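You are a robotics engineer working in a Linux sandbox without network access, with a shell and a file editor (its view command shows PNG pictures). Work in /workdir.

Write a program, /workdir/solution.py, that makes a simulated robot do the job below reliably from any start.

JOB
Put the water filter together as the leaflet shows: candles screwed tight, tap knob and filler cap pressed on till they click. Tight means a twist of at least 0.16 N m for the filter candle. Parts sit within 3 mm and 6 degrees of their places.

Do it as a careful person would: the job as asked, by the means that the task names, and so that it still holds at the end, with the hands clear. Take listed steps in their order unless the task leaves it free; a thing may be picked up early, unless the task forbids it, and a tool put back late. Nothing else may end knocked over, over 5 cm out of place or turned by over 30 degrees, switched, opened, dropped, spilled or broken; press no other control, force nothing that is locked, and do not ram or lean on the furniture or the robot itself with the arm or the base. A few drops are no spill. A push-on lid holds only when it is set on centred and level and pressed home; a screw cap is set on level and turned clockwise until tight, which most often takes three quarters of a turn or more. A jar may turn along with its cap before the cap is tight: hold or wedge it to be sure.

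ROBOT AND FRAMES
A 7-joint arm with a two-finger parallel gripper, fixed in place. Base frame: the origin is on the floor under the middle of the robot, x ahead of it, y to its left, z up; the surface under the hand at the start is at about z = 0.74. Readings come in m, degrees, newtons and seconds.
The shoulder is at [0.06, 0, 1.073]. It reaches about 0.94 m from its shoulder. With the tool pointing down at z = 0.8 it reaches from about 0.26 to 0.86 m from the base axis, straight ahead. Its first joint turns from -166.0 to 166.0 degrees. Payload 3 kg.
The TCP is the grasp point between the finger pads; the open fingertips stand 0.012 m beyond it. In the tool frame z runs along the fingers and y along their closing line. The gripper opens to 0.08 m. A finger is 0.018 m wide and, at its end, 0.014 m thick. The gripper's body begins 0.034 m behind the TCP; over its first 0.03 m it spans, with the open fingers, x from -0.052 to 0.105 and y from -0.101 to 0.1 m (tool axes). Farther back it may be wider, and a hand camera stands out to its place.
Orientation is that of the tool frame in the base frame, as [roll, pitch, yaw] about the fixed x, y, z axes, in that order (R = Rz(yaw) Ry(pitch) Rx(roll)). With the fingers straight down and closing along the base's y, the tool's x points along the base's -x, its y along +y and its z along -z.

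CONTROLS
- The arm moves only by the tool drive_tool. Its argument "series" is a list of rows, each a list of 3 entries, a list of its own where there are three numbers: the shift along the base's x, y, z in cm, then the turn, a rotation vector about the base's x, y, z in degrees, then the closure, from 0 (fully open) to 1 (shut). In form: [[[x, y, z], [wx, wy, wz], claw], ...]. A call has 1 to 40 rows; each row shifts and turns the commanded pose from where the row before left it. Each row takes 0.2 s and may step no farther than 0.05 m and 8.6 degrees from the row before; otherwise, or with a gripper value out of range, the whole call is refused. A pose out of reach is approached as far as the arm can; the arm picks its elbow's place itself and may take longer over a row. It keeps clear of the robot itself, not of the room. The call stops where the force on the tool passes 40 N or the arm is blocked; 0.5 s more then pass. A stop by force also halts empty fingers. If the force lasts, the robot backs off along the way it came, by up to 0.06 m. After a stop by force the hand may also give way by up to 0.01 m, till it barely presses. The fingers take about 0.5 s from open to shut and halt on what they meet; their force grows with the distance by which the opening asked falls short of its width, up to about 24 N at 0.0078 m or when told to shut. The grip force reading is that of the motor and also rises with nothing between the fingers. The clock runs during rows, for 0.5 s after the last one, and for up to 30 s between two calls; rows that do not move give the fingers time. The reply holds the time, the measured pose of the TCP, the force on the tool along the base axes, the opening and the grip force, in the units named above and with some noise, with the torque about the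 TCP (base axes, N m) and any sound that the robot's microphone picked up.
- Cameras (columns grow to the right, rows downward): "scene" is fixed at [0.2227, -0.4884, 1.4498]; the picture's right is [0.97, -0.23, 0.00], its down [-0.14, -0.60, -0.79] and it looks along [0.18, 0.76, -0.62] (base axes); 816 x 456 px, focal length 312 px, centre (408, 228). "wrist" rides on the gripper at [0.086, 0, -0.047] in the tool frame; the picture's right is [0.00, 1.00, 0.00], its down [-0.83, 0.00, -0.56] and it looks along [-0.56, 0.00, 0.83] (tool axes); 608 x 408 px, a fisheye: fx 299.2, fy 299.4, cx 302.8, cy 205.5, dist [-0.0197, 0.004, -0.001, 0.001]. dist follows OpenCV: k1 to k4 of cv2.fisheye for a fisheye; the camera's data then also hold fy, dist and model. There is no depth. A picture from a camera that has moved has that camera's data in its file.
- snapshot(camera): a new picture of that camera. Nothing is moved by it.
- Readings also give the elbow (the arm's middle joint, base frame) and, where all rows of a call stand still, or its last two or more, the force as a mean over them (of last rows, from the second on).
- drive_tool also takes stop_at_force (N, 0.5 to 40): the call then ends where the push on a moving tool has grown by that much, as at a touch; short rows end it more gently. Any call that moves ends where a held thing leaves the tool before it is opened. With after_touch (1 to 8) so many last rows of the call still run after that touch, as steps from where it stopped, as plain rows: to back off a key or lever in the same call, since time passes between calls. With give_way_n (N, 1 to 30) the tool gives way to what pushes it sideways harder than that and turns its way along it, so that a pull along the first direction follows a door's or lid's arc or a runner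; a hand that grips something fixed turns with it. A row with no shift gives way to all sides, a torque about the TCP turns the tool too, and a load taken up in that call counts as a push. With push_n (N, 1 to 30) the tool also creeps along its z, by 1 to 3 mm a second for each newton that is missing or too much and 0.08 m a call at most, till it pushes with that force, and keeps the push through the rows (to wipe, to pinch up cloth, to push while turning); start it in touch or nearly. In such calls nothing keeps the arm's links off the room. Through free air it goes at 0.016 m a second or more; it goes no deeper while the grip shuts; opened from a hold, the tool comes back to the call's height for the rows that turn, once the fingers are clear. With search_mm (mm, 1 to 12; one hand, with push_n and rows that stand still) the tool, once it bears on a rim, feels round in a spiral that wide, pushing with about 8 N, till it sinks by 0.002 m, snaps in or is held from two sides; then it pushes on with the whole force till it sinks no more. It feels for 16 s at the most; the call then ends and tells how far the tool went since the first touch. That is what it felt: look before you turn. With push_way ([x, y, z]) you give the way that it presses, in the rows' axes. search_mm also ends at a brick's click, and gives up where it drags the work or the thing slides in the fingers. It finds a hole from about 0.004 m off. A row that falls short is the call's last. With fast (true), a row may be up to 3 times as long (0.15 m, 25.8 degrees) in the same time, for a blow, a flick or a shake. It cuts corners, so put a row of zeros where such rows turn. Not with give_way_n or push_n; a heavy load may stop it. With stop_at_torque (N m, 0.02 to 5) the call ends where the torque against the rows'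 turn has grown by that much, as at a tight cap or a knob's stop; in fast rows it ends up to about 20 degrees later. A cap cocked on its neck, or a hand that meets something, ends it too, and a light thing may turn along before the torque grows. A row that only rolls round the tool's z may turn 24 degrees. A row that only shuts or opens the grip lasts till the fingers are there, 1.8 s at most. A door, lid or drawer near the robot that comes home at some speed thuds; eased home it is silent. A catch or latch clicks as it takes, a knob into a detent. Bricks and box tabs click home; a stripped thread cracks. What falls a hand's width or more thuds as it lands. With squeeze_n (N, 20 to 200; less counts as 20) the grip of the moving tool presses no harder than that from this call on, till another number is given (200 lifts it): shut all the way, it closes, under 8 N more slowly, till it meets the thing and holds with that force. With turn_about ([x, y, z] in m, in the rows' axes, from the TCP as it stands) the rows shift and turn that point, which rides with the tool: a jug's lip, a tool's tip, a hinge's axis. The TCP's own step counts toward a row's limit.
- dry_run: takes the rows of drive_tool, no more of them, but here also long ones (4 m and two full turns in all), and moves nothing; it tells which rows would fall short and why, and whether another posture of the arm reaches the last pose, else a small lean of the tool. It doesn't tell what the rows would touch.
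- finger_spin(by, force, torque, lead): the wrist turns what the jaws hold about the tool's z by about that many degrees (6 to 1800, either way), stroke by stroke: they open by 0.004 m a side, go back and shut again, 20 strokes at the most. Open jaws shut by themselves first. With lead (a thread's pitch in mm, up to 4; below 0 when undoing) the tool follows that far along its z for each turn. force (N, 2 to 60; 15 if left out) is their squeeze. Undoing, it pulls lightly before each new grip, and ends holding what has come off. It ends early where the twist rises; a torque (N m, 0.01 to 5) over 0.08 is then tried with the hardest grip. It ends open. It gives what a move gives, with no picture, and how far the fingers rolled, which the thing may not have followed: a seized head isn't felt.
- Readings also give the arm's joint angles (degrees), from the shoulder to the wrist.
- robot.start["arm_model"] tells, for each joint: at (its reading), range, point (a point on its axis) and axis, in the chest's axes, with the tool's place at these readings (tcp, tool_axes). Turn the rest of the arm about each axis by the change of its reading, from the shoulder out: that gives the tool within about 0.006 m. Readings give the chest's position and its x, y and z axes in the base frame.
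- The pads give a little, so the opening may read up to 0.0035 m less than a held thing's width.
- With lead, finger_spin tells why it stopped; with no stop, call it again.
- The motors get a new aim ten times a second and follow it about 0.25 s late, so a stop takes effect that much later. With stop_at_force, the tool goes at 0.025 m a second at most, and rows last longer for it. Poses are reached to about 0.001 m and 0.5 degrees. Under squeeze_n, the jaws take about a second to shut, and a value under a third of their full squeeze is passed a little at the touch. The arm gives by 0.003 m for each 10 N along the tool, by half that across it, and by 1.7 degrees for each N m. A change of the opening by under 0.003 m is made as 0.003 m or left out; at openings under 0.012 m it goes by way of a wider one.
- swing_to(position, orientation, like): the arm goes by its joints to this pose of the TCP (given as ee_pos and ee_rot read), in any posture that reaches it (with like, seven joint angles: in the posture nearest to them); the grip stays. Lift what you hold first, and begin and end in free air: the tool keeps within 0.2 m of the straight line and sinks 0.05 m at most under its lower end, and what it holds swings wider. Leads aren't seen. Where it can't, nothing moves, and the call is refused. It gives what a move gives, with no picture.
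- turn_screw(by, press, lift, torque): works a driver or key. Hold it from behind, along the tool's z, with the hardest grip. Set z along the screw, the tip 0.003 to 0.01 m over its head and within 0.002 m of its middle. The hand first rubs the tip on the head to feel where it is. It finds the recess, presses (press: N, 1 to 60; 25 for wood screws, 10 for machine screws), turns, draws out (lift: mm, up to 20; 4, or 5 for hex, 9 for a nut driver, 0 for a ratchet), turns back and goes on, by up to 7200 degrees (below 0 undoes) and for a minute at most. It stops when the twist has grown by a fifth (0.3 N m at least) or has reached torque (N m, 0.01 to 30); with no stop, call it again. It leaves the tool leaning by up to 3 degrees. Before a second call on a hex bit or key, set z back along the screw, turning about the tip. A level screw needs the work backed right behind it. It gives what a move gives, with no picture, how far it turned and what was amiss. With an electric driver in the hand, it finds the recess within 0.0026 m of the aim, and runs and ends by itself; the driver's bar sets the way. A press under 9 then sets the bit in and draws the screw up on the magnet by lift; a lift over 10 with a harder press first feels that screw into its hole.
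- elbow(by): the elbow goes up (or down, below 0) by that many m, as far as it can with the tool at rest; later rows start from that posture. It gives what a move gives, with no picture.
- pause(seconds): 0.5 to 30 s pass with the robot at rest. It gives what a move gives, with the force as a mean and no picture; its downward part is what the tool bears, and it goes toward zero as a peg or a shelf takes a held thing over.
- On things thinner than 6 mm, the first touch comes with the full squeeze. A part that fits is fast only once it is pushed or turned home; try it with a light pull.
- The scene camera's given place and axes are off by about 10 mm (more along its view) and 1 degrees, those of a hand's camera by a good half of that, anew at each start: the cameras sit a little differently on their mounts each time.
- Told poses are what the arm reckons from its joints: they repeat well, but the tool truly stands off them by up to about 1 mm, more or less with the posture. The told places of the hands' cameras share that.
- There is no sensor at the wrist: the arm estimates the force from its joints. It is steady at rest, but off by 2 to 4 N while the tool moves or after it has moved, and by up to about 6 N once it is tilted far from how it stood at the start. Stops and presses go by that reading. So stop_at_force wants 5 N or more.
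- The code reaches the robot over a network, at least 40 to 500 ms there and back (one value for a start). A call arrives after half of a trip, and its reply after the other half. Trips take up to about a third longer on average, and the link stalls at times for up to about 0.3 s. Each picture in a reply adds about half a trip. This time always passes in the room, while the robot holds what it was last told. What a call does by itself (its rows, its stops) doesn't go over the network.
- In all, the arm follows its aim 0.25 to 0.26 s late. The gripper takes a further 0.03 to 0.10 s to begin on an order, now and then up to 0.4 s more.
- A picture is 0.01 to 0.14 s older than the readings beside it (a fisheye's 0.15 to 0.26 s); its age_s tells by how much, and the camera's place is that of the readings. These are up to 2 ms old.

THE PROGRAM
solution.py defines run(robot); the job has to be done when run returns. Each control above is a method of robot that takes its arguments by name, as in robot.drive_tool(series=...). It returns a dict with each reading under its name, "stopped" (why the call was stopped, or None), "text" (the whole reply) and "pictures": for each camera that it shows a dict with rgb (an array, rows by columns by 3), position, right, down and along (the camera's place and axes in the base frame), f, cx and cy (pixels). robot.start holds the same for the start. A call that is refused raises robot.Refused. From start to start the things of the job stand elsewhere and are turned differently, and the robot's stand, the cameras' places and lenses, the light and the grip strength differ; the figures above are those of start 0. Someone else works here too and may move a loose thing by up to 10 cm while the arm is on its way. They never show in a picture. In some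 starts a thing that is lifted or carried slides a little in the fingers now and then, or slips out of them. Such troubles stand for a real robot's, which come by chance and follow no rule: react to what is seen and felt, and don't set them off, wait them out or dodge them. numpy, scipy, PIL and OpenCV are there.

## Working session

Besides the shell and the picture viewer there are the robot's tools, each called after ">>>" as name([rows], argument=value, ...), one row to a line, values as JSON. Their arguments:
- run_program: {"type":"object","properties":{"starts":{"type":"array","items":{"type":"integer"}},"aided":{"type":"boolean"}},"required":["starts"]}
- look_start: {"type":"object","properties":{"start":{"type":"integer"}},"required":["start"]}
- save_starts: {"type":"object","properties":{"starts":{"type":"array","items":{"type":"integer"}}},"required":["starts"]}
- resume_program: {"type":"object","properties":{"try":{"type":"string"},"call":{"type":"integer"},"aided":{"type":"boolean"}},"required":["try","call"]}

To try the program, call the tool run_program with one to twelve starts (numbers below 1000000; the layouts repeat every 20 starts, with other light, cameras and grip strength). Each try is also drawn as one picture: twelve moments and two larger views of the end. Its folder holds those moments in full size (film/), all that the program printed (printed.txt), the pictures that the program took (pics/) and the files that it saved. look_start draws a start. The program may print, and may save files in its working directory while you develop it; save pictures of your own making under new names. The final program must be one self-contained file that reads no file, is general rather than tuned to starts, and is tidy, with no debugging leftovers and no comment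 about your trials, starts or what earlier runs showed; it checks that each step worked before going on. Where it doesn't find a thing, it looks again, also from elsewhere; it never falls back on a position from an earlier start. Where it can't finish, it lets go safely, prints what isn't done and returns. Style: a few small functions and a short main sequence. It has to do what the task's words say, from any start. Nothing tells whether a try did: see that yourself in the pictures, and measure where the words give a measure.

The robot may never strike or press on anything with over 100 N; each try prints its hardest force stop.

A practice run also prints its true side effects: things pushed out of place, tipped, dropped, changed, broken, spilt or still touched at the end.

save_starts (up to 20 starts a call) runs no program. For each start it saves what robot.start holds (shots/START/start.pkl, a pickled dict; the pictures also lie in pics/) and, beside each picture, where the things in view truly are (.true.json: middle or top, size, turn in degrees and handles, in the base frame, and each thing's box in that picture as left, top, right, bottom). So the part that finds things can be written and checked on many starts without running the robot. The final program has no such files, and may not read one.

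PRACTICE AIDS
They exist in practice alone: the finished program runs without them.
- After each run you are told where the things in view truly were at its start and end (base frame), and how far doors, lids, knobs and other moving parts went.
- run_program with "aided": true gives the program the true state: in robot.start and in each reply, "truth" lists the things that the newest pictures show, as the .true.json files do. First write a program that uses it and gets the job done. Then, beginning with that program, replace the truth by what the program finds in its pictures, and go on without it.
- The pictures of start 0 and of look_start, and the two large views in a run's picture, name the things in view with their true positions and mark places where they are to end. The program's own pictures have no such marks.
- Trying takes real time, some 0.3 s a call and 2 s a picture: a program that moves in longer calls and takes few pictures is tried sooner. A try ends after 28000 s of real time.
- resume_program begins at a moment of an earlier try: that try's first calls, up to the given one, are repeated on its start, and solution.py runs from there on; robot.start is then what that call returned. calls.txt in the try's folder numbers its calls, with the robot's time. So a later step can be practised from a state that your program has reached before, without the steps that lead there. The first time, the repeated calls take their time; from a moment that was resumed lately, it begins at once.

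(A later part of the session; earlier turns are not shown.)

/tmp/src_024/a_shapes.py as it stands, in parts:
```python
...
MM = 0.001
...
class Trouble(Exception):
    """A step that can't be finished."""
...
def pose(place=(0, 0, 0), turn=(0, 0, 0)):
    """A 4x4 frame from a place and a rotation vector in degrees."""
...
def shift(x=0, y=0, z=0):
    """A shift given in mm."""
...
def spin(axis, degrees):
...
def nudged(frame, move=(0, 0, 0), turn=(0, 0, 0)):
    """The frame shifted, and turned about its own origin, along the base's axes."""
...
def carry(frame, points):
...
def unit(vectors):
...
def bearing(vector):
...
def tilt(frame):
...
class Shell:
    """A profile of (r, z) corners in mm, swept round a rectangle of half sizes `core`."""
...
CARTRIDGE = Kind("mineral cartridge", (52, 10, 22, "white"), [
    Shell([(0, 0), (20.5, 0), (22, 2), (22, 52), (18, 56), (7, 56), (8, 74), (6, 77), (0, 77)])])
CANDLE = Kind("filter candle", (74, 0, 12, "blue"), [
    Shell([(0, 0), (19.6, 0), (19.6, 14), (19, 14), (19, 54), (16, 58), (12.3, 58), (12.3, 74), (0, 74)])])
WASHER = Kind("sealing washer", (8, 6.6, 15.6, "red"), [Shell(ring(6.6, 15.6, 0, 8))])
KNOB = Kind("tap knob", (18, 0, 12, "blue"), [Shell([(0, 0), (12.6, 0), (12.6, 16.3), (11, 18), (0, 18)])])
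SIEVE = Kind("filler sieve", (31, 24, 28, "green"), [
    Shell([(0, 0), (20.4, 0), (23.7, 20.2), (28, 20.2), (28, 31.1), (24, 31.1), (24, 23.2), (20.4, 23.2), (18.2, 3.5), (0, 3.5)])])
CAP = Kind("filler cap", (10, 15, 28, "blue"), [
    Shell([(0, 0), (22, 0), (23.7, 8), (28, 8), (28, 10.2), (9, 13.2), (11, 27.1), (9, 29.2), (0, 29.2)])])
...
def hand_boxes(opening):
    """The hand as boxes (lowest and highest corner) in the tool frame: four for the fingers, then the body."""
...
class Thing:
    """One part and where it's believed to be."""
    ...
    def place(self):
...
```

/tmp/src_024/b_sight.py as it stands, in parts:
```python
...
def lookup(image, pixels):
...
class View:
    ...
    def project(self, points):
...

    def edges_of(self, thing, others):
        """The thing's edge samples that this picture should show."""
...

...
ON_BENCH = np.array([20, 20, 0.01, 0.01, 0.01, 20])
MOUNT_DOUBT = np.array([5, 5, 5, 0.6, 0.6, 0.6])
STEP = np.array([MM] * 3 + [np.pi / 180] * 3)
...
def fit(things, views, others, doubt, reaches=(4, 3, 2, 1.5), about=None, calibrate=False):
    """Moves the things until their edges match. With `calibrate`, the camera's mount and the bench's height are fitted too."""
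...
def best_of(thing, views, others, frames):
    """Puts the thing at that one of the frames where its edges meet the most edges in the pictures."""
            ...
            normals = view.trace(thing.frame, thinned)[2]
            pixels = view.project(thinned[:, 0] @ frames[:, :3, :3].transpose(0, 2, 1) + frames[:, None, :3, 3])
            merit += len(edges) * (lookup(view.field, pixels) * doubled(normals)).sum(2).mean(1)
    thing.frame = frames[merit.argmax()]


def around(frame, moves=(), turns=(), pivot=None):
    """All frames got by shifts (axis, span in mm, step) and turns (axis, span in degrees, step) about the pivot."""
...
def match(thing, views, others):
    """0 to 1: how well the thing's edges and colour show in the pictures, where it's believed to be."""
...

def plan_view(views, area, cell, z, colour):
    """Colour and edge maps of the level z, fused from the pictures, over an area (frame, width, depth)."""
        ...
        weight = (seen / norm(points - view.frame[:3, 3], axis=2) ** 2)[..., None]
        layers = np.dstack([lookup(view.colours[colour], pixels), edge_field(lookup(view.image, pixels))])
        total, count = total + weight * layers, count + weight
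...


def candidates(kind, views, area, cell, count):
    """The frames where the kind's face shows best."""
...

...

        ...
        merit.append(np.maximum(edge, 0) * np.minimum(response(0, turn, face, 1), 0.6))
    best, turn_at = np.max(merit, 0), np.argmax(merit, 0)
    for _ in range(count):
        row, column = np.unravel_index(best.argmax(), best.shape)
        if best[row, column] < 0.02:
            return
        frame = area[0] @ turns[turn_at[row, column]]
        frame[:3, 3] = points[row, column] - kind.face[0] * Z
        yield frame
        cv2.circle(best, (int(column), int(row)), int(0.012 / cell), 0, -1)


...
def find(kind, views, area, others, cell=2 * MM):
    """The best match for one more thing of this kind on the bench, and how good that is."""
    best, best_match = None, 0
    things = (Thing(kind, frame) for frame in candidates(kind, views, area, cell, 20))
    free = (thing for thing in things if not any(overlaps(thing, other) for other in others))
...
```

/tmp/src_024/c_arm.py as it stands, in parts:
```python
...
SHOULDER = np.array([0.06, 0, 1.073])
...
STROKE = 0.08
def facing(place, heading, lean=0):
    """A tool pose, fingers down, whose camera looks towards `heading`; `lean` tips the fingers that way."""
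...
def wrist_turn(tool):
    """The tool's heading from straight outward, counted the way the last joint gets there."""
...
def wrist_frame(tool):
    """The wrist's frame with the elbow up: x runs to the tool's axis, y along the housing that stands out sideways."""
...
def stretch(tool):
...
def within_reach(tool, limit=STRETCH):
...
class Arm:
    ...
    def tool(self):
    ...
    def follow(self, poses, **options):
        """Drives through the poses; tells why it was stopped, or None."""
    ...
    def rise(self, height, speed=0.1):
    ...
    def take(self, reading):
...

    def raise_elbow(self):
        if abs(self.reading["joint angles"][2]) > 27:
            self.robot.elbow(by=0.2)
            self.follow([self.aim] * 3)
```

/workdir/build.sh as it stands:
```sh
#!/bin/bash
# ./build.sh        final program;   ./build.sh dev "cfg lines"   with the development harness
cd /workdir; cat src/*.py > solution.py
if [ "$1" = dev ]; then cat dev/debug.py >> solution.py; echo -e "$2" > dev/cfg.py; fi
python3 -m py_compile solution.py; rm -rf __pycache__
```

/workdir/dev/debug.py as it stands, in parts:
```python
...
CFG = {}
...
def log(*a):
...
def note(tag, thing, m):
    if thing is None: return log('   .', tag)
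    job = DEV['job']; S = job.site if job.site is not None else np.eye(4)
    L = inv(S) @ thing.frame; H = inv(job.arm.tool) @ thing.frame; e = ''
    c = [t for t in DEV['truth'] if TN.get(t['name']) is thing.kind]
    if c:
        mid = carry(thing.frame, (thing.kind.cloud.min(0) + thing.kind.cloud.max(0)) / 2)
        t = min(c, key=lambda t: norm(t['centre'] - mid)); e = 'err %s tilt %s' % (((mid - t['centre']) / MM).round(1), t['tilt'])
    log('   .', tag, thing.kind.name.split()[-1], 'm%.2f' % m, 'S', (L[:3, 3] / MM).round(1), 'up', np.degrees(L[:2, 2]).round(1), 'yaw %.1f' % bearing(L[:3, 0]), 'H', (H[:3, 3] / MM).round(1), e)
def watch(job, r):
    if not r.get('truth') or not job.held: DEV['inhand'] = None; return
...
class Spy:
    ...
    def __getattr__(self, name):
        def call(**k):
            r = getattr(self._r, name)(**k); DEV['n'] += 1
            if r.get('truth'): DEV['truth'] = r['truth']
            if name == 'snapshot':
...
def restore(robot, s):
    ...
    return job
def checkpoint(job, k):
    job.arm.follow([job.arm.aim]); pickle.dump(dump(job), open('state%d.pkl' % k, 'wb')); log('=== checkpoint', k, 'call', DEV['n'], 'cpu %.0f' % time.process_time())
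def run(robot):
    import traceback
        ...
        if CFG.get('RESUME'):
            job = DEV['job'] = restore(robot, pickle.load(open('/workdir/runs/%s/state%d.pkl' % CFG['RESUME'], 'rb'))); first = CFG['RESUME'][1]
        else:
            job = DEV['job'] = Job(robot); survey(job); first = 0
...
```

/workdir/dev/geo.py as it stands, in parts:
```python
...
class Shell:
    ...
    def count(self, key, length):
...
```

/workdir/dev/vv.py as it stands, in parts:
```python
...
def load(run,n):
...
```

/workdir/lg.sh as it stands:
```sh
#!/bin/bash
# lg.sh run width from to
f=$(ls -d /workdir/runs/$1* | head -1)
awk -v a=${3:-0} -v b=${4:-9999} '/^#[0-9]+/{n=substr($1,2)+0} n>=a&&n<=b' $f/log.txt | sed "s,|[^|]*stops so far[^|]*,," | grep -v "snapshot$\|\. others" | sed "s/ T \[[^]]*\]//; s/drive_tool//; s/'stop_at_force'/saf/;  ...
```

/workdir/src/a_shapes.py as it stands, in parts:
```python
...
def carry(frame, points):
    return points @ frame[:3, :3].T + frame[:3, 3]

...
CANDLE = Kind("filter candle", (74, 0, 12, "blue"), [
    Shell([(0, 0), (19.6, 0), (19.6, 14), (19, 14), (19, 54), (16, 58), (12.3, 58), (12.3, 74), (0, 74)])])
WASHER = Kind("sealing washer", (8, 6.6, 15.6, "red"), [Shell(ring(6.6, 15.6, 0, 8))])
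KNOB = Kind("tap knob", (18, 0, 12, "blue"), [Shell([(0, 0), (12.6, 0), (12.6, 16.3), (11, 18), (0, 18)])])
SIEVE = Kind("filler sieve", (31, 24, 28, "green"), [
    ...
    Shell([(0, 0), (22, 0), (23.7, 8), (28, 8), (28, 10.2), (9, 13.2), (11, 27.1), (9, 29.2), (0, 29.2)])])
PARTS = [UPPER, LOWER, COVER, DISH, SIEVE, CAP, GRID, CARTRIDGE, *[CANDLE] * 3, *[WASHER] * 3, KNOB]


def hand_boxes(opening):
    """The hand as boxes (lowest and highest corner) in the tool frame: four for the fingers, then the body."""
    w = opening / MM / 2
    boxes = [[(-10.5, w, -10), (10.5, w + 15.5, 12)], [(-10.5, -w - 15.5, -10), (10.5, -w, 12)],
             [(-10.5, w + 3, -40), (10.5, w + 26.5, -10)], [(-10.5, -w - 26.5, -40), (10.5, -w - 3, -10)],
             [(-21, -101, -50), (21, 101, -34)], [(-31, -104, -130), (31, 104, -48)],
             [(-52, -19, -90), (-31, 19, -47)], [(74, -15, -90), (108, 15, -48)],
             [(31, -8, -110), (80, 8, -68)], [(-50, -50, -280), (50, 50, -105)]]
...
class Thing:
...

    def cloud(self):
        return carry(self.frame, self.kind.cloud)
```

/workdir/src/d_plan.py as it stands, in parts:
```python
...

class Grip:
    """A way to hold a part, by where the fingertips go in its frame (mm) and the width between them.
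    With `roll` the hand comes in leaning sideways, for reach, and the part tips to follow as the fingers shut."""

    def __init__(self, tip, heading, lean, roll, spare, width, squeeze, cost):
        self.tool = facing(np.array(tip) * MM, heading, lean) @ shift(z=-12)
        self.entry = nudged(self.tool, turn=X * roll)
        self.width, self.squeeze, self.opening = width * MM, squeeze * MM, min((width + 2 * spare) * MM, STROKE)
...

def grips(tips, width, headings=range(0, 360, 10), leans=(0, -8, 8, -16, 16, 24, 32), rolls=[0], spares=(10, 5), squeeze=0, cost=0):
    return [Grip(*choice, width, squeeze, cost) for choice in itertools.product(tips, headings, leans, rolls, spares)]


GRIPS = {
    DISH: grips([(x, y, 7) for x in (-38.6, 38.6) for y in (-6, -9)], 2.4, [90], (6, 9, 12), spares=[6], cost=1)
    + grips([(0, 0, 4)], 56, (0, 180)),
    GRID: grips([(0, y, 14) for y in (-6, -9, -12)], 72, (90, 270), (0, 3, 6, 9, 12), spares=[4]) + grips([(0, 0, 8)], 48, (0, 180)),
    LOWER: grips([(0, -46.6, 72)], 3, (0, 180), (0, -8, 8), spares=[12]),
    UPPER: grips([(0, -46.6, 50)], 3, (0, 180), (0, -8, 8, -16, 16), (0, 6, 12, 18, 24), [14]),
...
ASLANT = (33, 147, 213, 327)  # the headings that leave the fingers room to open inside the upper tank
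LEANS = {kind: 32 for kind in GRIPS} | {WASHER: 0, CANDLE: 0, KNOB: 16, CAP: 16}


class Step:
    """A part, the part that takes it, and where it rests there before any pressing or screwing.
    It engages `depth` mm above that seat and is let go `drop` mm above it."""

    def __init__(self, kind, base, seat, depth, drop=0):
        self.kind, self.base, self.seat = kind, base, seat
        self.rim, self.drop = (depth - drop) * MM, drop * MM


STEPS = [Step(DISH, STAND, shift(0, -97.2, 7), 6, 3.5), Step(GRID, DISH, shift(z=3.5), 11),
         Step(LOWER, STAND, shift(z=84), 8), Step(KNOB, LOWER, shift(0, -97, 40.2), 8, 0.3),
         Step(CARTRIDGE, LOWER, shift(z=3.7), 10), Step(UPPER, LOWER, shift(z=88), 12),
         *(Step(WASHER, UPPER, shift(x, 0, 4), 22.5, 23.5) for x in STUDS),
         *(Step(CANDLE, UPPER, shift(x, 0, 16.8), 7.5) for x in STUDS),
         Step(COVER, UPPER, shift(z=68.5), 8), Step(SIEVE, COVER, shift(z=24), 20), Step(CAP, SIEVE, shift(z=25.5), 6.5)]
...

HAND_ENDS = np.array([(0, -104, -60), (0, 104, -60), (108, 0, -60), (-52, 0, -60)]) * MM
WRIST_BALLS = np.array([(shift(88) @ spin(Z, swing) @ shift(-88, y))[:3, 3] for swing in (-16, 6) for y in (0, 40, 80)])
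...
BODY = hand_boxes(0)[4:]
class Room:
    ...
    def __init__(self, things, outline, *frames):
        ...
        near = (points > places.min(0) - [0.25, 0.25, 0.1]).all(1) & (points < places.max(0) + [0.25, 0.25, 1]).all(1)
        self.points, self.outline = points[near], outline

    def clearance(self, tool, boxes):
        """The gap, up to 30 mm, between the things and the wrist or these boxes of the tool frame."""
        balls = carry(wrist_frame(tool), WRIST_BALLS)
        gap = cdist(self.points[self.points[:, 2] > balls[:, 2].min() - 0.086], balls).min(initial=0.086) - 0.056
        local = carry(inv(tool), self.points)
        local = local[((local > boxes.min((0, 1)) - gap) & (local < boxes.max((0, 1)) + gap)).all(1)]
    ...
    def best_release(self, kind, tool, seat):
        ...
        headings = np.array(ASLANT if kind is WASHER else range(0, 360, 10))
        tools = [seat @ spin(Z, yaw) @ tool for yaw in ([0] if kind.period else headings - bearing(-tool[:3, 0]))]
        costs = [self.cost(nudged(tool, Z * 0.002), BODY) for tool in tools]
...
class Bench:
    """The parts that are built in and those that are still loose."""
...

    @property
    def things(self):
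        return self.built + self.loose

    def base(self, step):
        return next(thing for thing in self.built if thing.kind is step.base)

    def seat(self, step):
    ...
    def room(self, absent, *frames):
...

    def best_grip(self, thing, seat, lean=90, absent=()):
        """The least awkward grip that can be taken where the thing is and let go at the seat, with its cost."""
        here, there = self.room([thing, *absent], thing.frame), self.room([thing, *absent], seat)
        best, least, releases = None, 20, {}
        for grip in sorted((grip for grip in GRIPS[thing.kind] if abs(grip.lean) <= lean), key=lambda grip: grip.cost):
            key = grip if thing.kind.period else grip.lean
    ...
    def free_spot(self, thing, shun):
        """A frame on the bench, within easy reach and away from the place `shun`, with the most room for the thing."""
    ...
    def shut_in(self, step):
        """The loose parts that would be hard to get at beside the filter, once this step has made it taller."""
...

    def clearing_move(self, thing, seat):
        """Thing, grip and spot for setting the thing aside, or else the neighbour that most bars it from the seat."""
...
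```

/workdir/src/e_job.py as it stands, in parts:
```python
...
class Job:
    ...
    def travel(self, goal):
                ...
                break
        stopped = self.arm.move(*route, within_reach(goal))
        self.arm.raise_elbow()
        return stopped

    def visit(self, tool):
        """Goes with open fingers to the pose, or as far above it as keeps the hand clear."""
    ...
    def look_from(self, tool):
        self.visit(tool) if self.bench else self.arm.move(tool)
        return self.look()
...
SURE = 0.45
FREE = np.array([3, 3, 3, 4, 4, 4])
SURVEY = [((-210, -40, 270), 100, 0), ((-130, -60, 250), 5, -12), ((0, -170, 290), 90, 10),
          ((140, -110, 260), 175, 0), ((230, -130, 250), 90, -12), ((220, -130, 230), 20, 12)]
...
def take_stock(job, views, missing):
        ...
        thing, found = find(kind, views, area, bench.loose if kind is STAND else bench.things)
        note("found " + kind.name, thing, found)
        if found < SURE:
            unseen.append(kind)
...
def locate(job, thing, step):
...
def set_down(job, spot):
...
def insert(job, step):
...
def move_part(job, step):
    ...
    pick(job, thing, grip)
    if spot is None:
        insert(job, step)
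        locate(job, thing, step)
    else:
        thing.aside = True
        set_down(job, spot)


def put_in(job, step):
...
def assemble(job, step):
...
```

View /workdir/pics/m.png

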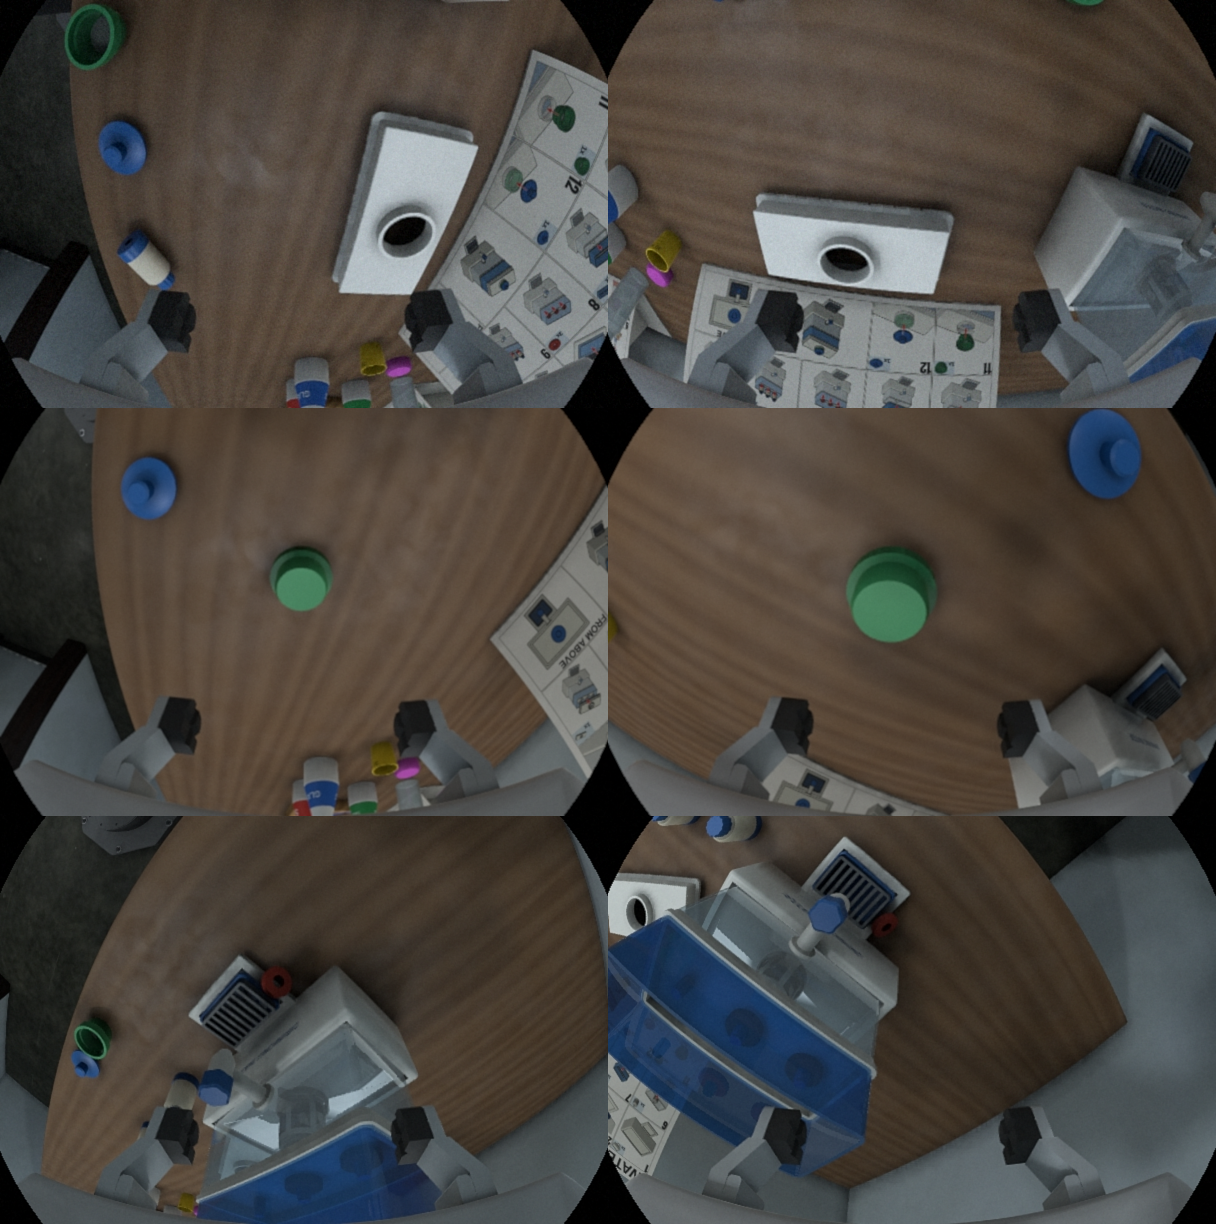

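```bash
cd /workdir && cp -r src /tmp/src_026 && python3 - <<'E'
import re
def sub(f,a,b):
    s=open(f).read(); assert s.count(a)==1,(f,a,s.count(a)); open(f,'w').write(s.replace(a,b))
A,B,C,D,E_='src/a_shapes.py','src/b_sight.py','src/c_arm.py','src/d_plan.py','src/e_job.py'
sub(A,"Shell([(0, 0), (19.6, 0), (19.6, 14)","Shell([(0, 12), (6.5, 12), (6.5, 0), (19.6, 0), (19.6, 14)")
sub(A,"[Shell([(0, 0), (12.6, 0), (12.6, 16.3), (11, 18), (0, 18)])])","[Shell([(0, 9), (4, 9), (4, 0), (12.6, 0), (12.6, 16.3), (11, 18), (0, 18)])])")
sub(A,"*[WASHER] * 3, KNOB]\n",'''*[WASHER] * 3, KNOB]
LIES = {CARTRIDGE: [90], CANDLE: [90], WASHER: [30, 50, 70, 90], KNOB: [90, 100, 180],
        SIEVE: [70, 85, 100, 180], CAP: [45, 60, 135, 180]}  # the tilts at which a round part may lie or lean


def lying(kind, place, yaw, tip):
    """The frame of a part that rests with its middle over the place, tipped towards `yaw`."""
    turn = spin(Z, yaw) @ spin(Y, tip)
    return pose(place - np.r_[carry(turn, kind.box.mean(0))[:2], carry(turn, kind.cloud)[:, 2].min()]) @ turn
''')
sub(A,'''    def cloud(self):
        return carry(self.frame, self.kind.cloud)
''','''    @property
    def middle(self):
        return carry(self.frame, self.kind.box.mean(0))

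    def cloud(self):
        return carry(self.frame, self.kind.cloud)
''')
# sight
sub(B,'''    def edges_of(self, thing, others):''','''    def stray(self, colour, things):
        """The map of a colour, less what these things account for."""
        image = self.colours[colour].copy()
        for thing in things:
            if thing.kind.colour == colour:
                cv2.fillConvexPoly(image, cv2.convexHull(np.int32(self.project(thing.cloud()))), 0)
        return image

    def edges_of(self, thing, others):''')
sub(B,'''            pixels = view.project(thinned[:, 0] @ frames[:, :3, :3].transpose(0, 2, 1) + frames[:, None, :3, 3])
''','''            pixels = view.project(carry(frames, thinned[:, 0]))
''')
sub(A,'''    return points @ frame[:3, :3].T + frame[:3, 3]''','''    """Points of a frame, or of each of many frames, in the base's axes."""
    return points @ frame[..., :3, :3].swapaxes(-1, -2) + (frame[:3, 3] if frame.ndim == 2 else frame[:, None, :3, 3])''')
sub(B,'''def plan_view(views, area, cell, z, colour):''','''def plan_view(views, area, cell, z, colour, known=()):''')
sub(B,"lookup(view.colours[colour], pixels), edge_field","lookup(view.stray(colour, known), pixels), edge_field")
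sub(B,'''def candidates(kind, views, area, cell, count):''','''def peaks(merit, count, apart):
    """Row and column of the highest peaks, that many cells apart."""
    for _ in range(count):
        row, column = np.unravel_index(merit.argmax(), merit.shape)
        if merit[row, column] > 0.02:
            yield row, column
        cv2.circle(merit, (int(column), int(row)), int(apart), 0, -1)


def candidates(kind, views, area, cell):''')
sub(B,'''    best, turn_at = np.max(merit, 0), np.argmax(merit, 0)
    for _ in range(count):
        row, column = np.unravel_index(best.argmax(), best.shape)
        if best[row, column] < 0.02:
            return
        frame = area[0] @ turns[turn_at[row, column]]
        frame[:3, 3] = points[row, column] - kind.face[0] * Z
        yield frame
        cv2.circle(best, (int(column), int(row)), int(0.012 / cell), 0, -1)
''','''    turn_at = np.argmax(merit, 0)
    for peak in peaks(np.max(merit, 0), 20, 0.012 / cell):
        frame = area[0] @ turns[turn_at[peak]]
        frame[:3, 3] = points[peak] - kind.face[0] * Z
        yield frame
''')
sub(B,"candidates(kind, views, area, cell, 20))","candidates(kind, views, area, cell))")
open(B,'a').write('''

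def fallen_candidates(kind, views, area, others):
    """The frames where a part that has fallen over would best cover the stray patches of its colour."""
    points, layers = plan_view(views, area, 4 * MM, 0.02, kind.colour, others)
    patches = cv2.GaussianBlur(layers[..., 0], (0, 0), 2) - cv2.GaussianBlur(layers[..., 0], (0, 0), 7)
    maps = [cv2.GaussianBlur(view.stray(kind.colour, others), (0, 0), 2) for view in views]
    for peak in peaks(patches, 3, 10):
        guesses = []
        for tip, yaw in ((tip, yaw) for tip in LIES[kind] for yaw in range(0, 360 if tip < 180 else 1, 15)):
            frames = around(lying(kind, points[peak] - 0.02 * Z, yaw, tip), [(X, 36, 3), (Y, 36, 3)])
            spots = carry(frames, kind.cloud[::len(kind.cloud) // 50])
            merit = sum(lookup(image, view.project(spots)).mean(1) for view, image in zip(views, maps))
            guesses.append((merit.max(), frames[merit.argmax()]))
        yield from (frame for _, frame in sorted(guesses, key=lambda guess: -guess[0])[:12])


def find_fallen(kind, views, area, others):
    """The best match for a round part that has fallen over, and how good that is."""
    results = [(None, 0)]
    for frame in fallen_candidates(kind, views, area, others):
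        thing = Thing(kind, frame)
        best_of(thing, views, others, around(frame, [(X, 4, 1), (Y, 4, 1)], [(Z, 8, 4)], thing.middle))
        fit([thing], views, others, FREE, about=pose(thing.middle))
        results.append((thing, match(thing, views, others)))
    return max(results, key=lambda result: result[1])
''')
sub(B,"MOUNT_DOUBT =","FREE = np.array([3, 3, 3, 4, 4, 4])\nMOUNT_DOUBT =")
sub(E_,"FREE = np.array([3, 3, 3, 4, 4, 4])\n","")
E
cat dev/lib.py | head -40
cat > dev/t_fallen.py <<'E'
from vv import *
import time,sys
CASES=[('026_start49',CANDLE,[272,274,276]),('026_start49',CANDLE,[278,280,282,284,286,290]),('026_start44',SIEVE,[317,319,323]),('026_start44',SIEVE,[328,330,332]),('026_start44',SIEVE,[334,336,338,340,342,344]),('026_start45',WASHER,[197,199,201]),('026_start45',WASHER,[203,205,207,209,213,217])]
ims=[]
for run,kind,ns in CASES:
    L=[load(run,n) for n in ns]; views=[l[0] for l in L]; th=L[0][1]; site=L[0][2]['state']['d']['site']
    tr=[t for l in L for t in l[2]['truth'] if t['tilt']>20][:1]
    t0=time.time(); area=(site@shift(30,-20),1.04,0.56)
    up=find(kind,views,area,th)[1]; thing,m=find_fallen(kind,views,area,th)
    print(run,kind.name,'up %.2f fallen %.2f'%(up,m),'tilt %.0f'%tilt(thing.frame) if thing else '',[( ((thing.middle-t['centre'])*1000).round(1),t['tilt']) for t in tr if thing],'%.0fs'%(time.time()-t0))
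E
./build.sh dev ""; cd dev; python3 t_fallen.py
```

```text
import os,sys,pickle,glob,time
for f in ('a_shapes','b_sight','c_arm','d_plan'): exec(open(f'/workdir/src/{f}.py').read())
sys.path.insert(0,'/workdir/dev')
from show import mosaic
def draw(view,things,others=None,k=1.5,crop=None):
    im=(255*(view.lens['rgb'][...,::-1]/np.percentile(view.lens['rgb'],99.5)).clip(0,1)**0.75).astype('u1'); im=cv2.resize(im,None,fx=k,fy=k,interpolation=cv2.INTER_CUBIC); al=[]
    for t in things:
        e=view.edges_of(t,others if others is not None else things)
        if not len(e): continue
        for p in (view.project(carry(t.frame,e[:,0]))+0.5)*k-0.5: cv2.circle(im,(int(p[0]*16),int(p[1]*16)),int(6*k),(0,0,255),-1,cv2.LINE_AA,4); al.append(p)
    if crop and al:
        lo=np.maximum(np.min(al,0)-crop*k,0).astype(int); hi=(np.max(al,0)+crop*k).astype(int); im=im[lo[1]:hi[1],lo[0]:hi[0]]
    return im[::-1,::-1].copy()
TN={'filter stand':STAND,'drip dish':DISH,'drip grid':GRID,'clear lower tank':LOWER,'mineral cartridge':CARTRIDGE,'blue upper tank':UPPER,'red sealing washer':WASHER,'filter cover':COVER,'green filler sieve':SIEVE,'blue tap knob':KNOB,'filter candle':CANDLE,'blue filler cap':CAP}
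def truth_things(tr):
    d={(t['name'],tuple(t['centre'])):t for t in tr}; out=[]
    for t in d.values():
        if t['name'] not in TN: continue
        k=TN[t['name']]; T=pose([*t['centre'][:2],t['foot_top_z'][0]],Z*t['yaw'])@shift(y={STAND:39,LOWER:30}.get(k,0)); out.append(Thing(k,T))
    return out
def err(t,TT):
    c=[q for q in TT if q.kind is t.kind]
    if not c: return np.full(4,np.nan)
    q=min(c,key=lambda q:norm(q.place-t.place)); P=t.kind.period
    return np.r_[(t.place-q.place)/MM,((bearing(t.frame[:3,0])-bearing(q.frame[:3,0])+P/2)%P-P/2) if P else 0]
026_start49 filter candle up 0.18 fallen 0.84 tilt 91 [(array([-0.9, -0.3, -0. ]), 91)] 2s
026_start49 filter candle up 0.27 fallen 0.86 tilt 91 [(array([-0.6, -0. ,  0.7]), 91)] 4s
026_start44 filler sieve up 0.45 fallen 0.33 tilt 82 [(array([-11.1,   5.5,  11.4]), 180)] 2s
026_start44 filler sieve up 0.31 fallen 0.84 tilt 180 [(array([-0.2, -0.1,  0.2]), 180)] 1s
026_start44 filler sieve up 0.34 fallen 0.36 tilt 70 [(array([-3.5, -2.3,  7.6]), 180)] 4s
026_start45 sealing washer up 0.39 fallen 0.57 tilt 68 [(array([ 1.3, -0.6,  1.2]), 51)] 1s
026_start45 sealing washer up 0.48 fallen 0.77 tilt 51 [(array([ 1. , -0.4, -0.4]), 51)] 2s
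```

```bash
cd /workdir && python3 - <<'E'
def sub(f,a,b):
    s=open(f).read(); assert s.count(a)==1,(f,a,s.count(a)); open(f,'w').write(s.replace(a,b))
A,B,C,D,E_='src/a_shapes.py','src/b_sight.py','src/c_arm.py','src/d_plan.py','src/e_job.py'
s=open(B).read(); i=s.index("    for peak in peaks(patches, 3, 10):"); j=s.index("\n\ndef find_fallen")
s=s[:i]+'''    for peak, tip in itertools.product(peaks(patches, 3, 10), LIES[kind]):
        guesses = []
        for yaw in range(0, 360, 15) if tip < 180 else [0]:
            frames = around(lying(kind, points[peak] - 0.02 * Z, yaw, tip), [(X, 36, 3), (Y, 36, 3)])
            spots = carry(frames, kind.cloud[::len(kind.cloud) // 50])
            merit = sum(lookup(image, view.project(spots)).mean(1) for view, image in zip(views, maps))
            guesses.append((merit.max(), frames[merit.argmax()]))
        yield from (frame for _, frame in sorted(guesses, key=lambda guess: -guess[0])[:8])
'''+s[j:]
open(B,'w').write(s)
E
cd dev; python3 t_fallen.py
```

```text
026_start49 filter candle up 0.18 fallen 0.84 tilt 91 [(array([-0.9, -0.3, -0. ]), 91)] 2s
026_start49 filter candle up 0.27 fallen 0.86 tilt 91 [(array([-0.6, -0. ,  0.7]), 91)] 3s
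026_start44 filler sieve up 0.45 fallen 0.88 tilt 179 [(array([-0.4, -0. ,  1. ]), 180)] 3s
026_start44 filler sieve up 0.31 fallen 0.84 tilt 180 [(array([-0.2, -0.1,  0.2]), 180)] 2s
026_start44 filler sieve up 0.34 fallen 0.86 tilt 179 [(array([ 0.2, -0.2,  0.5]), 180)] 6s
026_start45 sealing washer up 0.39 fallen 0.82 tilt 51 [(array([ 1. , -0.2, -0.4]), 51)] 2s
026_start45 sealing washer up 0.48 fallen 0.77 tilt 51 [(array([ 1. , -0.4, -0.4]), 51)] 3s
```

```bash
cd /workdir && python3 - <<'E'
def sub(f,a,b):
    s=open(f).read(); assert s.count(a)==1,(f,a,s.count(a)); open(f,'w').write(s.replace(a,b))
A,B,C,D,E_='src/a_shapes.py','src/b_sight.py','src/c_arm.py','src/d_plan.py','src/e_job.py'
sub(A,'''def lying(kind, place, yaw, tip):
    """The frame of a part that rests with its middle over the place, tipped towards `yaw`."""
    turn = spin(Z, yaw) @ spin(Y, tip)
    return pose(place - np.r_[carry(turn, kind.box.mean(0))[:2], carry(turn, kind.cloud)[:, 2].min()]) @ turn
''','''def rested(kind, frame, place):
    """The frame shifted so that the part rests at the place's height, with its middle over it."""
    return nudged(frame, place - np.r_[carry(frame, kind.box.mean(0))[:2], carry(frame, kind.cloud)[:, 2].min()])
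''')
sub(A,'''    def cloud(self):
        return carry(self.frame, self.kind.cloud)
''','''    @property
    def fallen(self):
        return self.kind in LIES and tilt(self.frame) > 20

    def cloud(self):
        return carry(self.frame, self.kind.cloud)
''')
sub(B,'''    for peak, tip in itertools.product(peaks(patches, 3, 10), LIES[kind]):
        guesses = []
        for yaw in range(0, 360, 15) if tip < 180 else [0]:
            frames = around(lying(kind, points[peak] - 0.02 * Z, yaw, tip), [(X, 36, 3), (Y, 36, 3)])
''','''    lies = [(0, 0.011), *((tip, -0.02) for tip in LIES[kind])]
    for peak, (tip, level) in itertools.product(peaks(patches, 3, 10), lies):
        guesses = []
        for yaw in range(0, 360, 15) if tip % 180 else [0]:
            frames = around(rested(kind, spin(Z, yaw) @ spin(Y, tip), points[peak] + level * Z), [(X, 36, 3), (Y, 36, 3)])
''')
sub(B,'"""The frames where a part that has fallen over would best cover','"""The frames where a part that has fallen over, or onto another, would best cover')
# arm
sub(C,'''    def raise_elbow(self):
        if abs(self.reading["joint angles"][2]) > 27:
            self.robot.elbow(by=0.2)
            self.follow([self.aim] * 3)
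''','''    def cross(self, *goals):
        """Moves through free air; an elbow that has drifted sideways on the way is swung back up, a little higher."""
        self.move(*goals[:-1] or goals)
        joints, above = self.reading["joint angles"], within_reach(nudged(self.aim, Z * 0.06))
        if abs(joints[2]) > 27 and not self.reading["stopped"]:
            like = [bearing(above[:3, 3] - SHOULDER), 20, 0, joints[3], 0, joints[5], -wrist_turn(above)]
            angles = Rotation.from_matrix(above[:3, :3]).as_euler("xyz", degrees=True)
            self.take(self.robot.swing_to(position=above[:3, 3].tolist(), orientation=angles.tolist(), like=like))
''')
s=open(C).read(); i=s.index("    def cross(")
s=s[:i]+'''    def cross(self, *goals):
        """Moves through free air; an elbow that has drifted sideways on the way is then swung back up, a little higher."""
        stopped = self.move(*goals)
        joints, above = self.reading["joint angles"], within_reach(nudged(goals[-1], Z * 0.06))
        if abs(joints[2]) > 27 and not stopped:
            like = [bearing(above[:3, 3] - SHOULDER), 20, 0, joints[3], 0, joints[5], -wrist_turn(above)]
            angles = Rotation.from_matrix(above[:3, :3]).as_euler("xyz", degrees=True)
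            with contextlib.suppress(self.robot.Refused):
                self.take(self.robot.swing_to(position=above[:3, 3].tolist(), orientation=angles.tolist(), like=like))
                self.move(goals[-1])
'''
open(C,'w').write(s)
sub(E_,'''        stopped = self.arm.move(*route, within_reach(goal))
        self.arm.raise_elbow()
        return stopped
''','''        self.arm.cross(*route, within_reach(goal))
''')
sub(E_,"self.visit(tool) if self.bench else self.arm.move(tool)","self.visit(tool) if self.bench else self.arm.cross(tool)")
# plan
sub(D,'''class Grip:
    """A way to hold a part, by where the fingertips go in its frame (mm) and the width between them.
    With `roll` the hand comes in leaning sideways, for reach, and the part tips to follow as the fingers shut."""

    def __init__(self, tip, heading, lean, roll, spare, width, squeeze, cost):
        self.tool = facing(np.array(tip) * MM, heading, lean) @ shift(z=-12)
''','''class Grip:
    """A way to hold a part, by where the fingertips go (mm, in `frame` on the part) and the width between them.
    With `roll` the hand comes in leaning sideways, for reach, and the part tips to follow as the fingers shut."""

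    def __init__(self, tip, heading, lean, roll, spare, width, squeeze, cost, frame):
        self.tool = frame @ facing(np.array(tip) * MM, heading, lean) @ shift(z=-12)
''')
sub(D,'''def grips(tips, width, headings=range(0, 360, 10), leans=(0, -8, 8, -16, 16, 24, 32), rolls=[0], spares=(10, 5), squeeze=0, cost=0):
    return [Grip(*choice, width, squeeze, cost) for choice in itertools.product(tips, headings, leans, rolls, spares)]
''','''def grips(tips, width, headings=range(0, 360, 10), leans=(0, -8, 8, -16, 16, 24, 32), rolls=(0,), spares=(10, 5),
          squeeze=0, cost=0, frame=np.eye(4)):
    return [Grip(*choice, width, squeeze, cost, frame) for choice in itertools.product(tips, headings, leans, rolls, spares)]
''')
sub(D,'''KNOB: 16, CAP: 16}
''','''KNOB: 16, CAP: 16}
WAISTS = {CARTRIDGE: (38, 44), CANDLE: (40, 38), WASHER: (4, 31.2), KNOB: (8, 25), SIEVE: (22, 56), CAP: (9, 56)}  # height, width
RIGHTING_LEANS = range(-50, 41, 10)


def fallen_grips(thing):
    """Grips across the waist of a part that has fallen over."""
    height, width = WAISTS[thing.kind]
    level = inv(thing.frame) @ pose(carry(thing.frame, Z * height * MM), Z * bearing(thing.frame[:3, 2]))
    choices = grips([(0, 0, -3)], width, leans=RIGHTING_LEANS, squeeze=GRIPS[thing.kind][0].squeeze / MM, frame=level)
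    return [grip for grip in choices if abs(grip.tool[2, 1]) < 0.15]
''')
sub(D,"HAND_ENDS = np.array([(0, -104, -60), (0, 104, -60), (108, 0, -60), (-52, 0, -60)]) * MM","HAND_ENDS = np.array([(0, -104, -48), (0, 104, -48), (108, 0, -48), (-52, 0, -48)]) * MM")
sub(D,"self.points, self.outline = points[near], outline","self.points, self.outline, self.floor = points[near], outline, things[0].place[2]")
sub(D,'''        """The gap, up to 30 mm, between the things and the wrist or these boxes of the tool frame."""
        balls = carry(wrist_frame(tool), WRIST_BALLS)
        gap = cdist(self.points[self.points[:, 2] > balls[:, 2].min() - 0.086], balls).min(initial=0.086) - 0.056
''','''        """The gap, up to 30 mm, between the things or the bench and the wrist or these boxes of the tool frame."""
        balls = carry(wrist_frame(tool), WRIST_BALLS)
        gap = cdist(self.points[self.points[:, 2] > balls[:, 2].min() - 0.086], balls).min(initial=0.086) - 0.056
        gap = min(gap, balls[:, 2].min() - 0.056 - self.floor, carry(tool, HAND_ENDS)[:, 2].min() - self.floor)
''')
sub(D,"for yaw in ([0] if kind.period else headings","for yaw in ([0] if kind.period or tilt(seat) > 3 else headings")
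s=open(D).read(); i=s.index("    def clearing_move(")
s=s[:i]+'''    def righting(self, thing, spot):
        """The grip, and the frame at the spot, that leave a fallen part nearest to upright, or else its top towards the robot."""
        here, there = self.room([thing], thing.frame), self.room([thing], spot)
        best, least = (None, spot), np.inf
        for grip in fallen_grips(thing):
            taking = grip.cost / 2 + here.cost(thing.frame @ grip.tool, hand_boxes(grip.opening))
            for heading, lean in itertools.product(range(0, 360, 20), RIGHTING_LEANS) if taking < 12 else []:
                frame = facing(spot[:3, 3], heading, lean) @ inv(grip.tool)
                cost = taking + abs(lean) / 20 + tilt(frame) / 4 + 3 * frame[:3, 2] @ unit((spot[:3, 3] - SHOULDER) * [1, 1, 0])
                if cost < least and min(abs(tilt(frame) - tip) for tip in (0, 10, 18, *LIES[thing.kind])) <= 5:
                    frame = rested(thing.kind, frame, spot[:3, 3])
                    cost += there.cost(frame @ grip.tool, BODY)
                    if cost < least:
                        best, least = (grip, frame), cost
        return best

    def clearing_move(self, thing, seat):
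        """Thing, grip and spot for setting the thing aside, or else the neighbour that most bars it from the seat."""
        near = sorted(self.loose, key=lambda other: norm(other.place - thing.place))[1:5]
        for other in [thing, *sorted(near, key=lambda other: self.best_grip(thing, seat, absent=[other])[1])[:2]]:
            spot = self.free_spot(other, thing.place)
            if spot is not None and not other.aside:
                grip, spot = self.righting(other, spot) if other.fallen else (self.best_grip(other, spot, limit=8)[0], spot)
                if grip:
                    return other, grip, spot

    def next_move(self, step):
        """The thing to take next, the grip, and a spot to set it aside on (None where it goes to its seat)."""
        seat = nudged(self.seat(step), Z * step.drop)
        wanted = [(thing, *self.best_grip(thing, seat, LEANS[step.kind])) for thing in self.loose if thing.kind is step.kind]
        thing, grip, cost = min(wanted, key=lambda choice: choice[2])
        awkward = [other for other in self.loose if other.fallen] + [other for other in self.shut_in(step) if not other.aside]
        for other in awkward + ([thing] if cost > (19 if thing.aside else 9.5) else []):
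            move = self.clearing_move(other, seat if other is thing else self.free_spot(other, other.place))
            if move:
                return move
        if not grip:
            raise Trouble(f"the hand has no room to take the {step.kind.name}")
        return thing, grip, None
'''
s=s.replace("if spot is not None and not other.aside","if spot is not other.frame and not other.aside")
open(D,'w').write(s)
sub(D,"def best_grip(self, thing, seat, lean=90, absent=()):","def best_grip(self, thing, seat, lean=90, absent=(), limit=20):")
sub(D,"best, least, releases = None, 20, {}","best, least, releases = None, limit, {}")
sub(D,"for grip in sorted((grip for grip in GRIPS[thing.kind] if abs(grip.lean) <= lean), key=lambda grip: grip.cost):","choices = [grip for grip in GRIPS[thing.kind] if abs(grip.lean) <= lean and not thing.fallen]\n        for grip in sorted(choices, key=lambda grip: grip.cost):")
# job
sub(E_,'''        note("found " + kind.name, thing, found)
''','''        if found < 0.7 and kind in LIES and job.taken_from is not None:
            fallen, better = find_fallen(kind, views, area, bench.things)
            note("fallen %.0f" % (tilt(fallen.frame) if fallen else 0), fallen, better)
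            thing, found = (fallen, better) if better > max(found + 0.08, 0.55) else (thing, found)
        note("found " + kind.name, thing, found)
''')
sub(E_,'''    if spot is None:
        insert(job, step)
        locate(job, thing, step)
    else:
        thing.aside = True
        set_down(job, spot)
''','''    if spot is None:
        insert(job, step)
    else:
        thing.aside = not thing.fallen
        set_down(job, spot)
    if spot is None or not thing.aside:
        locate(job, thing, step)
''')
E
cat > dev/t_right.py <<'E'
from vv import *
import time,sys
CASES=[('026_start49',CANDLE,[272,274,276]),('026_start44',SIEVE,[317,319,323]),('026_start45',WASHER,[197,199,201])]
for run,kind,ns in CASES:
    L=[load(run,n) for n in ns]; views=[l[0] for l in L]; th=L[0][1]; st=L[0][2]['state']; site=st['d']['site']
    t0=time.time(); area=(site@shift(30,-20),1.04,0.56)
    thing,m=find_fallen(kind,views,area,th); nb=len(st['built'])
    B=Bench(th[:nb],th[nb:]+[thing]); vars(B).update(st['B'])
    for k in range(3):
        if not thing.fallen: break
        spot=B.free_spot(thing,thing.place); grip,fr=B.righting(thing,spot)
        if not grip: print(run,'no grip'); break
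        a,b=thing.frame@grip.tool,fr@grip.tool
        print(run,'m%.2f'%m,'tilt %.0f -> %.0f'%(tilt(thing.frame),tilt(fr)),'lean',grip.lean,'wt %.0f'%wrist_turn(a),'str %.3f'%stretch(a),'| rel tilt %.0f'%(180-tilt(b)),'wt %.0f'%wrist_turn(b),(carry(inv(site),fr[:3,3])/MM).round(),'%.0fs'%(time.time()-t0))
        thing.frame=fr
E
./build.sh dev ""; cd dev; python3 t_right.py
```

```text
026_start49 m0.84 tilt 91 -> 91 lean 0 wt -18 str 0.575 | rel tilt 0 wt 147 [-300. -144.   20.] 2s
026_start49 m0.84 tilt 91 -> 1 lean -50 wt 147 str 0.469 | rel tilt 40 wt -51 [389. -90.   0.] 3s
026_start44 m0.88 tilt 179 -> 99 lean -50 wt -74 str 0.708 | rel tilt 30 wt 141 [-299. -150.   32.] 6s
026_start44 m0.88 tilt 99 -> 19 lean 30 wt -39 str 0.531 | rel tilt 50 wt 137 [356. -47.   7.] 7s
026_start45 no grip
```

```bash
cd /workdir && python3 - <<'E'
def sub(f,a,b):
    s=open(f).read(); assert s.count(a)==1,(f,a,s.count(a)); open(f,'w').write(s.replace(a,b))
F='dev/debug.py'
sub(F,'''            r = getattr(self._r, name)(**k); DEV['n'] += 1
''','''            job = DEV['job']
            if name == 'drive_tool' and job and job.held and DEV.get('k') in CFG.get('DROP', []) and DEV.get('k') not in DEV.setdefault('dropped', []) and len(k['series']) > 14 and len(k) == 1 and job.held.kind is STEPS[DEV['k']].kind:
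                DEV['dropped'].append(DEV['k']); rng = np.random.default_rng(int(job.arm.reading['t'] * 1000)); n = int(rng.integers(3, 0.62 * len(k['series'])))
                wide = max(0, 1 - (job.arm.opening + 0.012) / STROKE); rows = k['series'][:n] + [[a, b, wide] for a, b, _ in k['series'][n:n + 4]]
                self._r.drive_tool(series=rows); DEV['n'] += 2
                r = dict(self._r.drive_tool(series=[[[0, 0, 0], [0, 0, 0], k['series'][0][2]]] * 4)); r['stopped'] = 'the held thing left the tool'; log('#%d' % DEV['n'], 'TEST DROP', job.held.kind.name, r['ee_pos']); return r
            r = getattr(self._r, name)(**k); DEV['n'] += 1
''')
sub(F,'''            job = DEV['job'] = restore(robot, pickle.load(open('/workdir/runs/%s/state%d.pkl' % CFG['RESUME'], 'rb'))); first = CFG['RESUME'][1]
''','''            R = CFG['RESUME']; first = R[1]
            job = DEV['job'] = restore(robot, pickle.load(open('/workdir/runs/%s/state%d.pkl' % R, 'rb')) if len(R) == 2 else pickle.load(open('/workdir/runs/%s/v%03d.pkl' % (R[0], R[2]), 'rb'))['state'])
            if job.held and not job.arm.holds: job.held.frame = job.taken_from; job.held = None
''')
sub(F,'''            checkpoint(job, k)
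            assemble(job, STEPS[k])
''','''            checkpoint(job, k); DEV['k'] = k
            try: assemble(job, STEPS[k])
            except Trouble as e:
                if k not in CFG.get('DROP', []) or k == 13: raise
                log('FAILED step', k, e); print('SKIPPED', k, e); job.arm.rise(0.05)
''')
E
./build.sh dev "RESUME=('026_start49',11,269)\nLAST=12"
```

```text
(no output)
```

>>> resume_program(try="026_start49", call=269, aided=true)

```text
start 49: the program ran to its end; ended at 1187 s after 163 calls; force stops 0; side effects: none; picture: runs/027_start49/film.png
truly, at the start (base frame, m): drip dish middle [0.575, 0.098, 0.747], turned -81.0 degrees; drip grid middle [0.56, -0.023, 0.749], turned -101.0 degrees; clear lower tank middle [0.656, 0.359, 0.79], turned -89.0 degrees; mineral cartridge middle [0.625, 0.193, 0.778], turned -70.0 degrees; blue upper tank middle [0.852, 0.279, 0.778], turned -84.0 degrees; red sealing washer middle [0.712, -0.129, 0.744], turned -104.0 degrees; red sealing washer middle [0.654, -0.184, 0.744], turned -93.0 degrees; red sealing washer middle [0.651, -0.264, 0.744], turned -87.0 degrees; filter cover middle [0.842, -0.272, 0.762], turned -87.0 degrees; green filler sieve middle [0.545, -0.138, 0.755], turned -98.0 degrees; blue tap knob middle [0.602, -0.352, 0.749], turned -98.0 degrees; filter candle middle [0.775, -0.126, 0.777], turned -94.0 degrees; filter candle middle [0.737, -0.229, 0.777], turned -98.0 degrees; filter candle middle [0.674, -0.339, 0.777], turned -77.0 degrees; blue filler cap middle [0.566, -0.247, 0.754], turned -86.0 degrees
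truly, at the end (base frame, m): drip dish middle [0.672, 0.04, 0.754], turned -90.0 degrees; drip grid middle [0.672, 0.04, 0.76], turned -90.0 degrees; clear lower tank middle [0.739, 0.04, 0.874], turned -90.0 degrees; mineral cartridge middle [0.77, 0.04, 0.866], turned -119.0 degrees; blue upper tank middle [0.769, 0.039, 0.95], turned -90.0 degrees; filter cover middle [0.844, -0.272, 0.762], turned -86.0 degrees; green filler sieve middle [0.545, -0.138, 0.755], turned -98.0 degrees; blue tap knob middle [0.672, 0.04, 0.871], turned 32.0 degrees; filter candle middle [0.769, 0.099, 0.961], turned -135.0 degrees; filter candle middle [0.586, -0.386, 0.759], turned -141.0 degrees; filter candle middle [0.769, 0.039, 0.961], turned 36.0 degrees; blue filler cap middle [0.566, -0.247, 0.754], turned -86.0 degrees
FAILED Trouble("the filter candle doesn't get into its seat")
```

```bash
cd /workdir && ./lg.sh 027 170 0 300 | head -40
```

```text
#270 {} t746 p [0.7362, -0.2296, 0.9386] F [-1.3, 0.4, 0.2] o0.0 
=== checkpoint 11 call 270 cpu 1
#271 {} t748 p [0.7367, -0.229, 0.8873] F [-0.4, 0.4, -0.3] o44.5 
 . confirm rival 0.20 candle m0.00 S [265.7 -36.7 0.] up [-0. 0.] yaw -0.0 H [2.1 4.9 147.9] err [146.4 159.6 17.4] tilt 91
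 . MISHAP candle m0.00 S [268.2 -32.6 0.] up [-0. 0.] yaw -0.0 H [-0.2 0.7 147.9] err [150.6 157.1 17.4] tilt 91
#273 {} t751 p [0.7364, -0.2291, 0.9374] F [-0.8, 0.4, -0.2] o44.5 
#274 {} t756 p [0.7334, -0.2095, 0.9303] F [-1.0, -1.2, 0.5] o80.0 
#276 {} t760 p [0.7177, -0.2327, 0.9303] F [-0.6, -0.7, -1.2] o80.0 
#278 {} t765 p [0.7413, -0.2485, 0.9301] F [-0.2, -0.8, -1.1] o80.0 
 . fallen 91 candle m0.83 S [395.9 -205.8 20.8] up [46.1 34.] yaw -143.4 H [71.3 196. 169.5] err [-0.7 -0.3 0.6] tilt 91
 . found filter candle candle m0.83 S [395.9 -205.8 20.8] up [46.1 34.] yaw -143.4 H [71.3 196. 169.5] err [-0.7 -0.3 0.6] tilt 91
#280 {} t776 p [0.588, -0.3892, 0.8437] F [-1.6, -0.2, 0.6] o58.0 
 . confirm rival 0.16 candle m0.88 S [395.6 -205.1 20.8] up [46.2 33.8] yaw -143.4 H [41. 0.2 83.5] err [-0.1 -0. 0.6] tilt 91
#282 {saf: 6} t781 p [0.5873, -0.3894, 0.7689] F [-0.3, 0.6, -1.2] o58.0 
#283 {saf: 6} t784 p [0.5876, -0.3892, 0.7691] F [0.0, 0.0, 0.8] o58.0 
 . confirm rival 0.31 candle m0.00 S [395.4 -205.3 20.8] up [46.3 33.8] yaw -143.4 H [40.8 0.5 8.9] err [-0.4 0.1 0.6] tilt 91
 . MISHAP candle m0.00 S [395.6 -205.1 20.8] up [46.2 33.8] yaw -143.4 H [40.6 0.5 8.9] err [-0.1 -0. 0.6] tilt 91
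#285 {} t786 p [0.5873, -0.389, 0.8181] F [0.1, 0.6, 0.4] o58.0 
#286 {} t790 p [0.5665, -0.3374, 0.9305] F [-0.1, -0.1, -0.7] o80.0 
#288 {} t794 p [0.5451, -0.3558, 0.9305] F [0.9, 0.1, -0.1] o80.0 
#290 {} t799 p [0.5622, -0.3788, 0.9305] F [-0.8, -0.5, 0.4] o80.0 
 . fallen 92 candle m0.84 S [395.6 -205.4 20.8] up [46.3 33.7] yaw -143.7 H [-22.3 0.9 170.4] err [-0.6 -0.2 0.2] tilt 91
 . found filter candle candle m0.84 S [395.6 -205.4 20.8] up [46.3 33.7] yaw -143.7 H [-22.3 0.9 170.4] err [-0.6 -0.2 0.2] tilt 91
#292 {} t809 p [0.5864, -0.3905, 0.8435] F [-0.3, 0.6, 1.8] o58.0 
 . confirm rival 0.19 candle m0.88 S [395.5 -205.1 20.8] up [46.3 33.7] yaw -143.7 H [41.3 2.2 83.2] err [-0.3 0. 0.2] tilt 91
#294 {saf: 6} t815 p [0.5883, -0.3883, 0.7686] F [-0.1, -1.5, 1.7] o58.0 
 . confirm rival 0.28 candle m0.00 S [395.4 -205.3 20.8] up [46.3 33.7] yaw -143.7 H [40.5 -1.1 8.3] err [-0.4 0.1 0.2] tilt 91
 . MISHAP candle m0.00 S [395.5 -205.1 20.8] up [46.3 33.7] yaw -143.7 H [40.4 -1. 8.3] err [-0.3 0. 0.2] tilt 91
#296 {} t817 p [0.5883, -0.3887, 0.8188] F [1.0, 0.3, -0.5] o58.0 
#297 {} t821 p [0.5659, -0.3382, 0.9311] F [0.2, -0.8, 1.0] o80.0 
#299 {} t826 p [0.5438, -0.3568, 0.931] F [-1.2, 0.4, 0.1] o80.0 
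```

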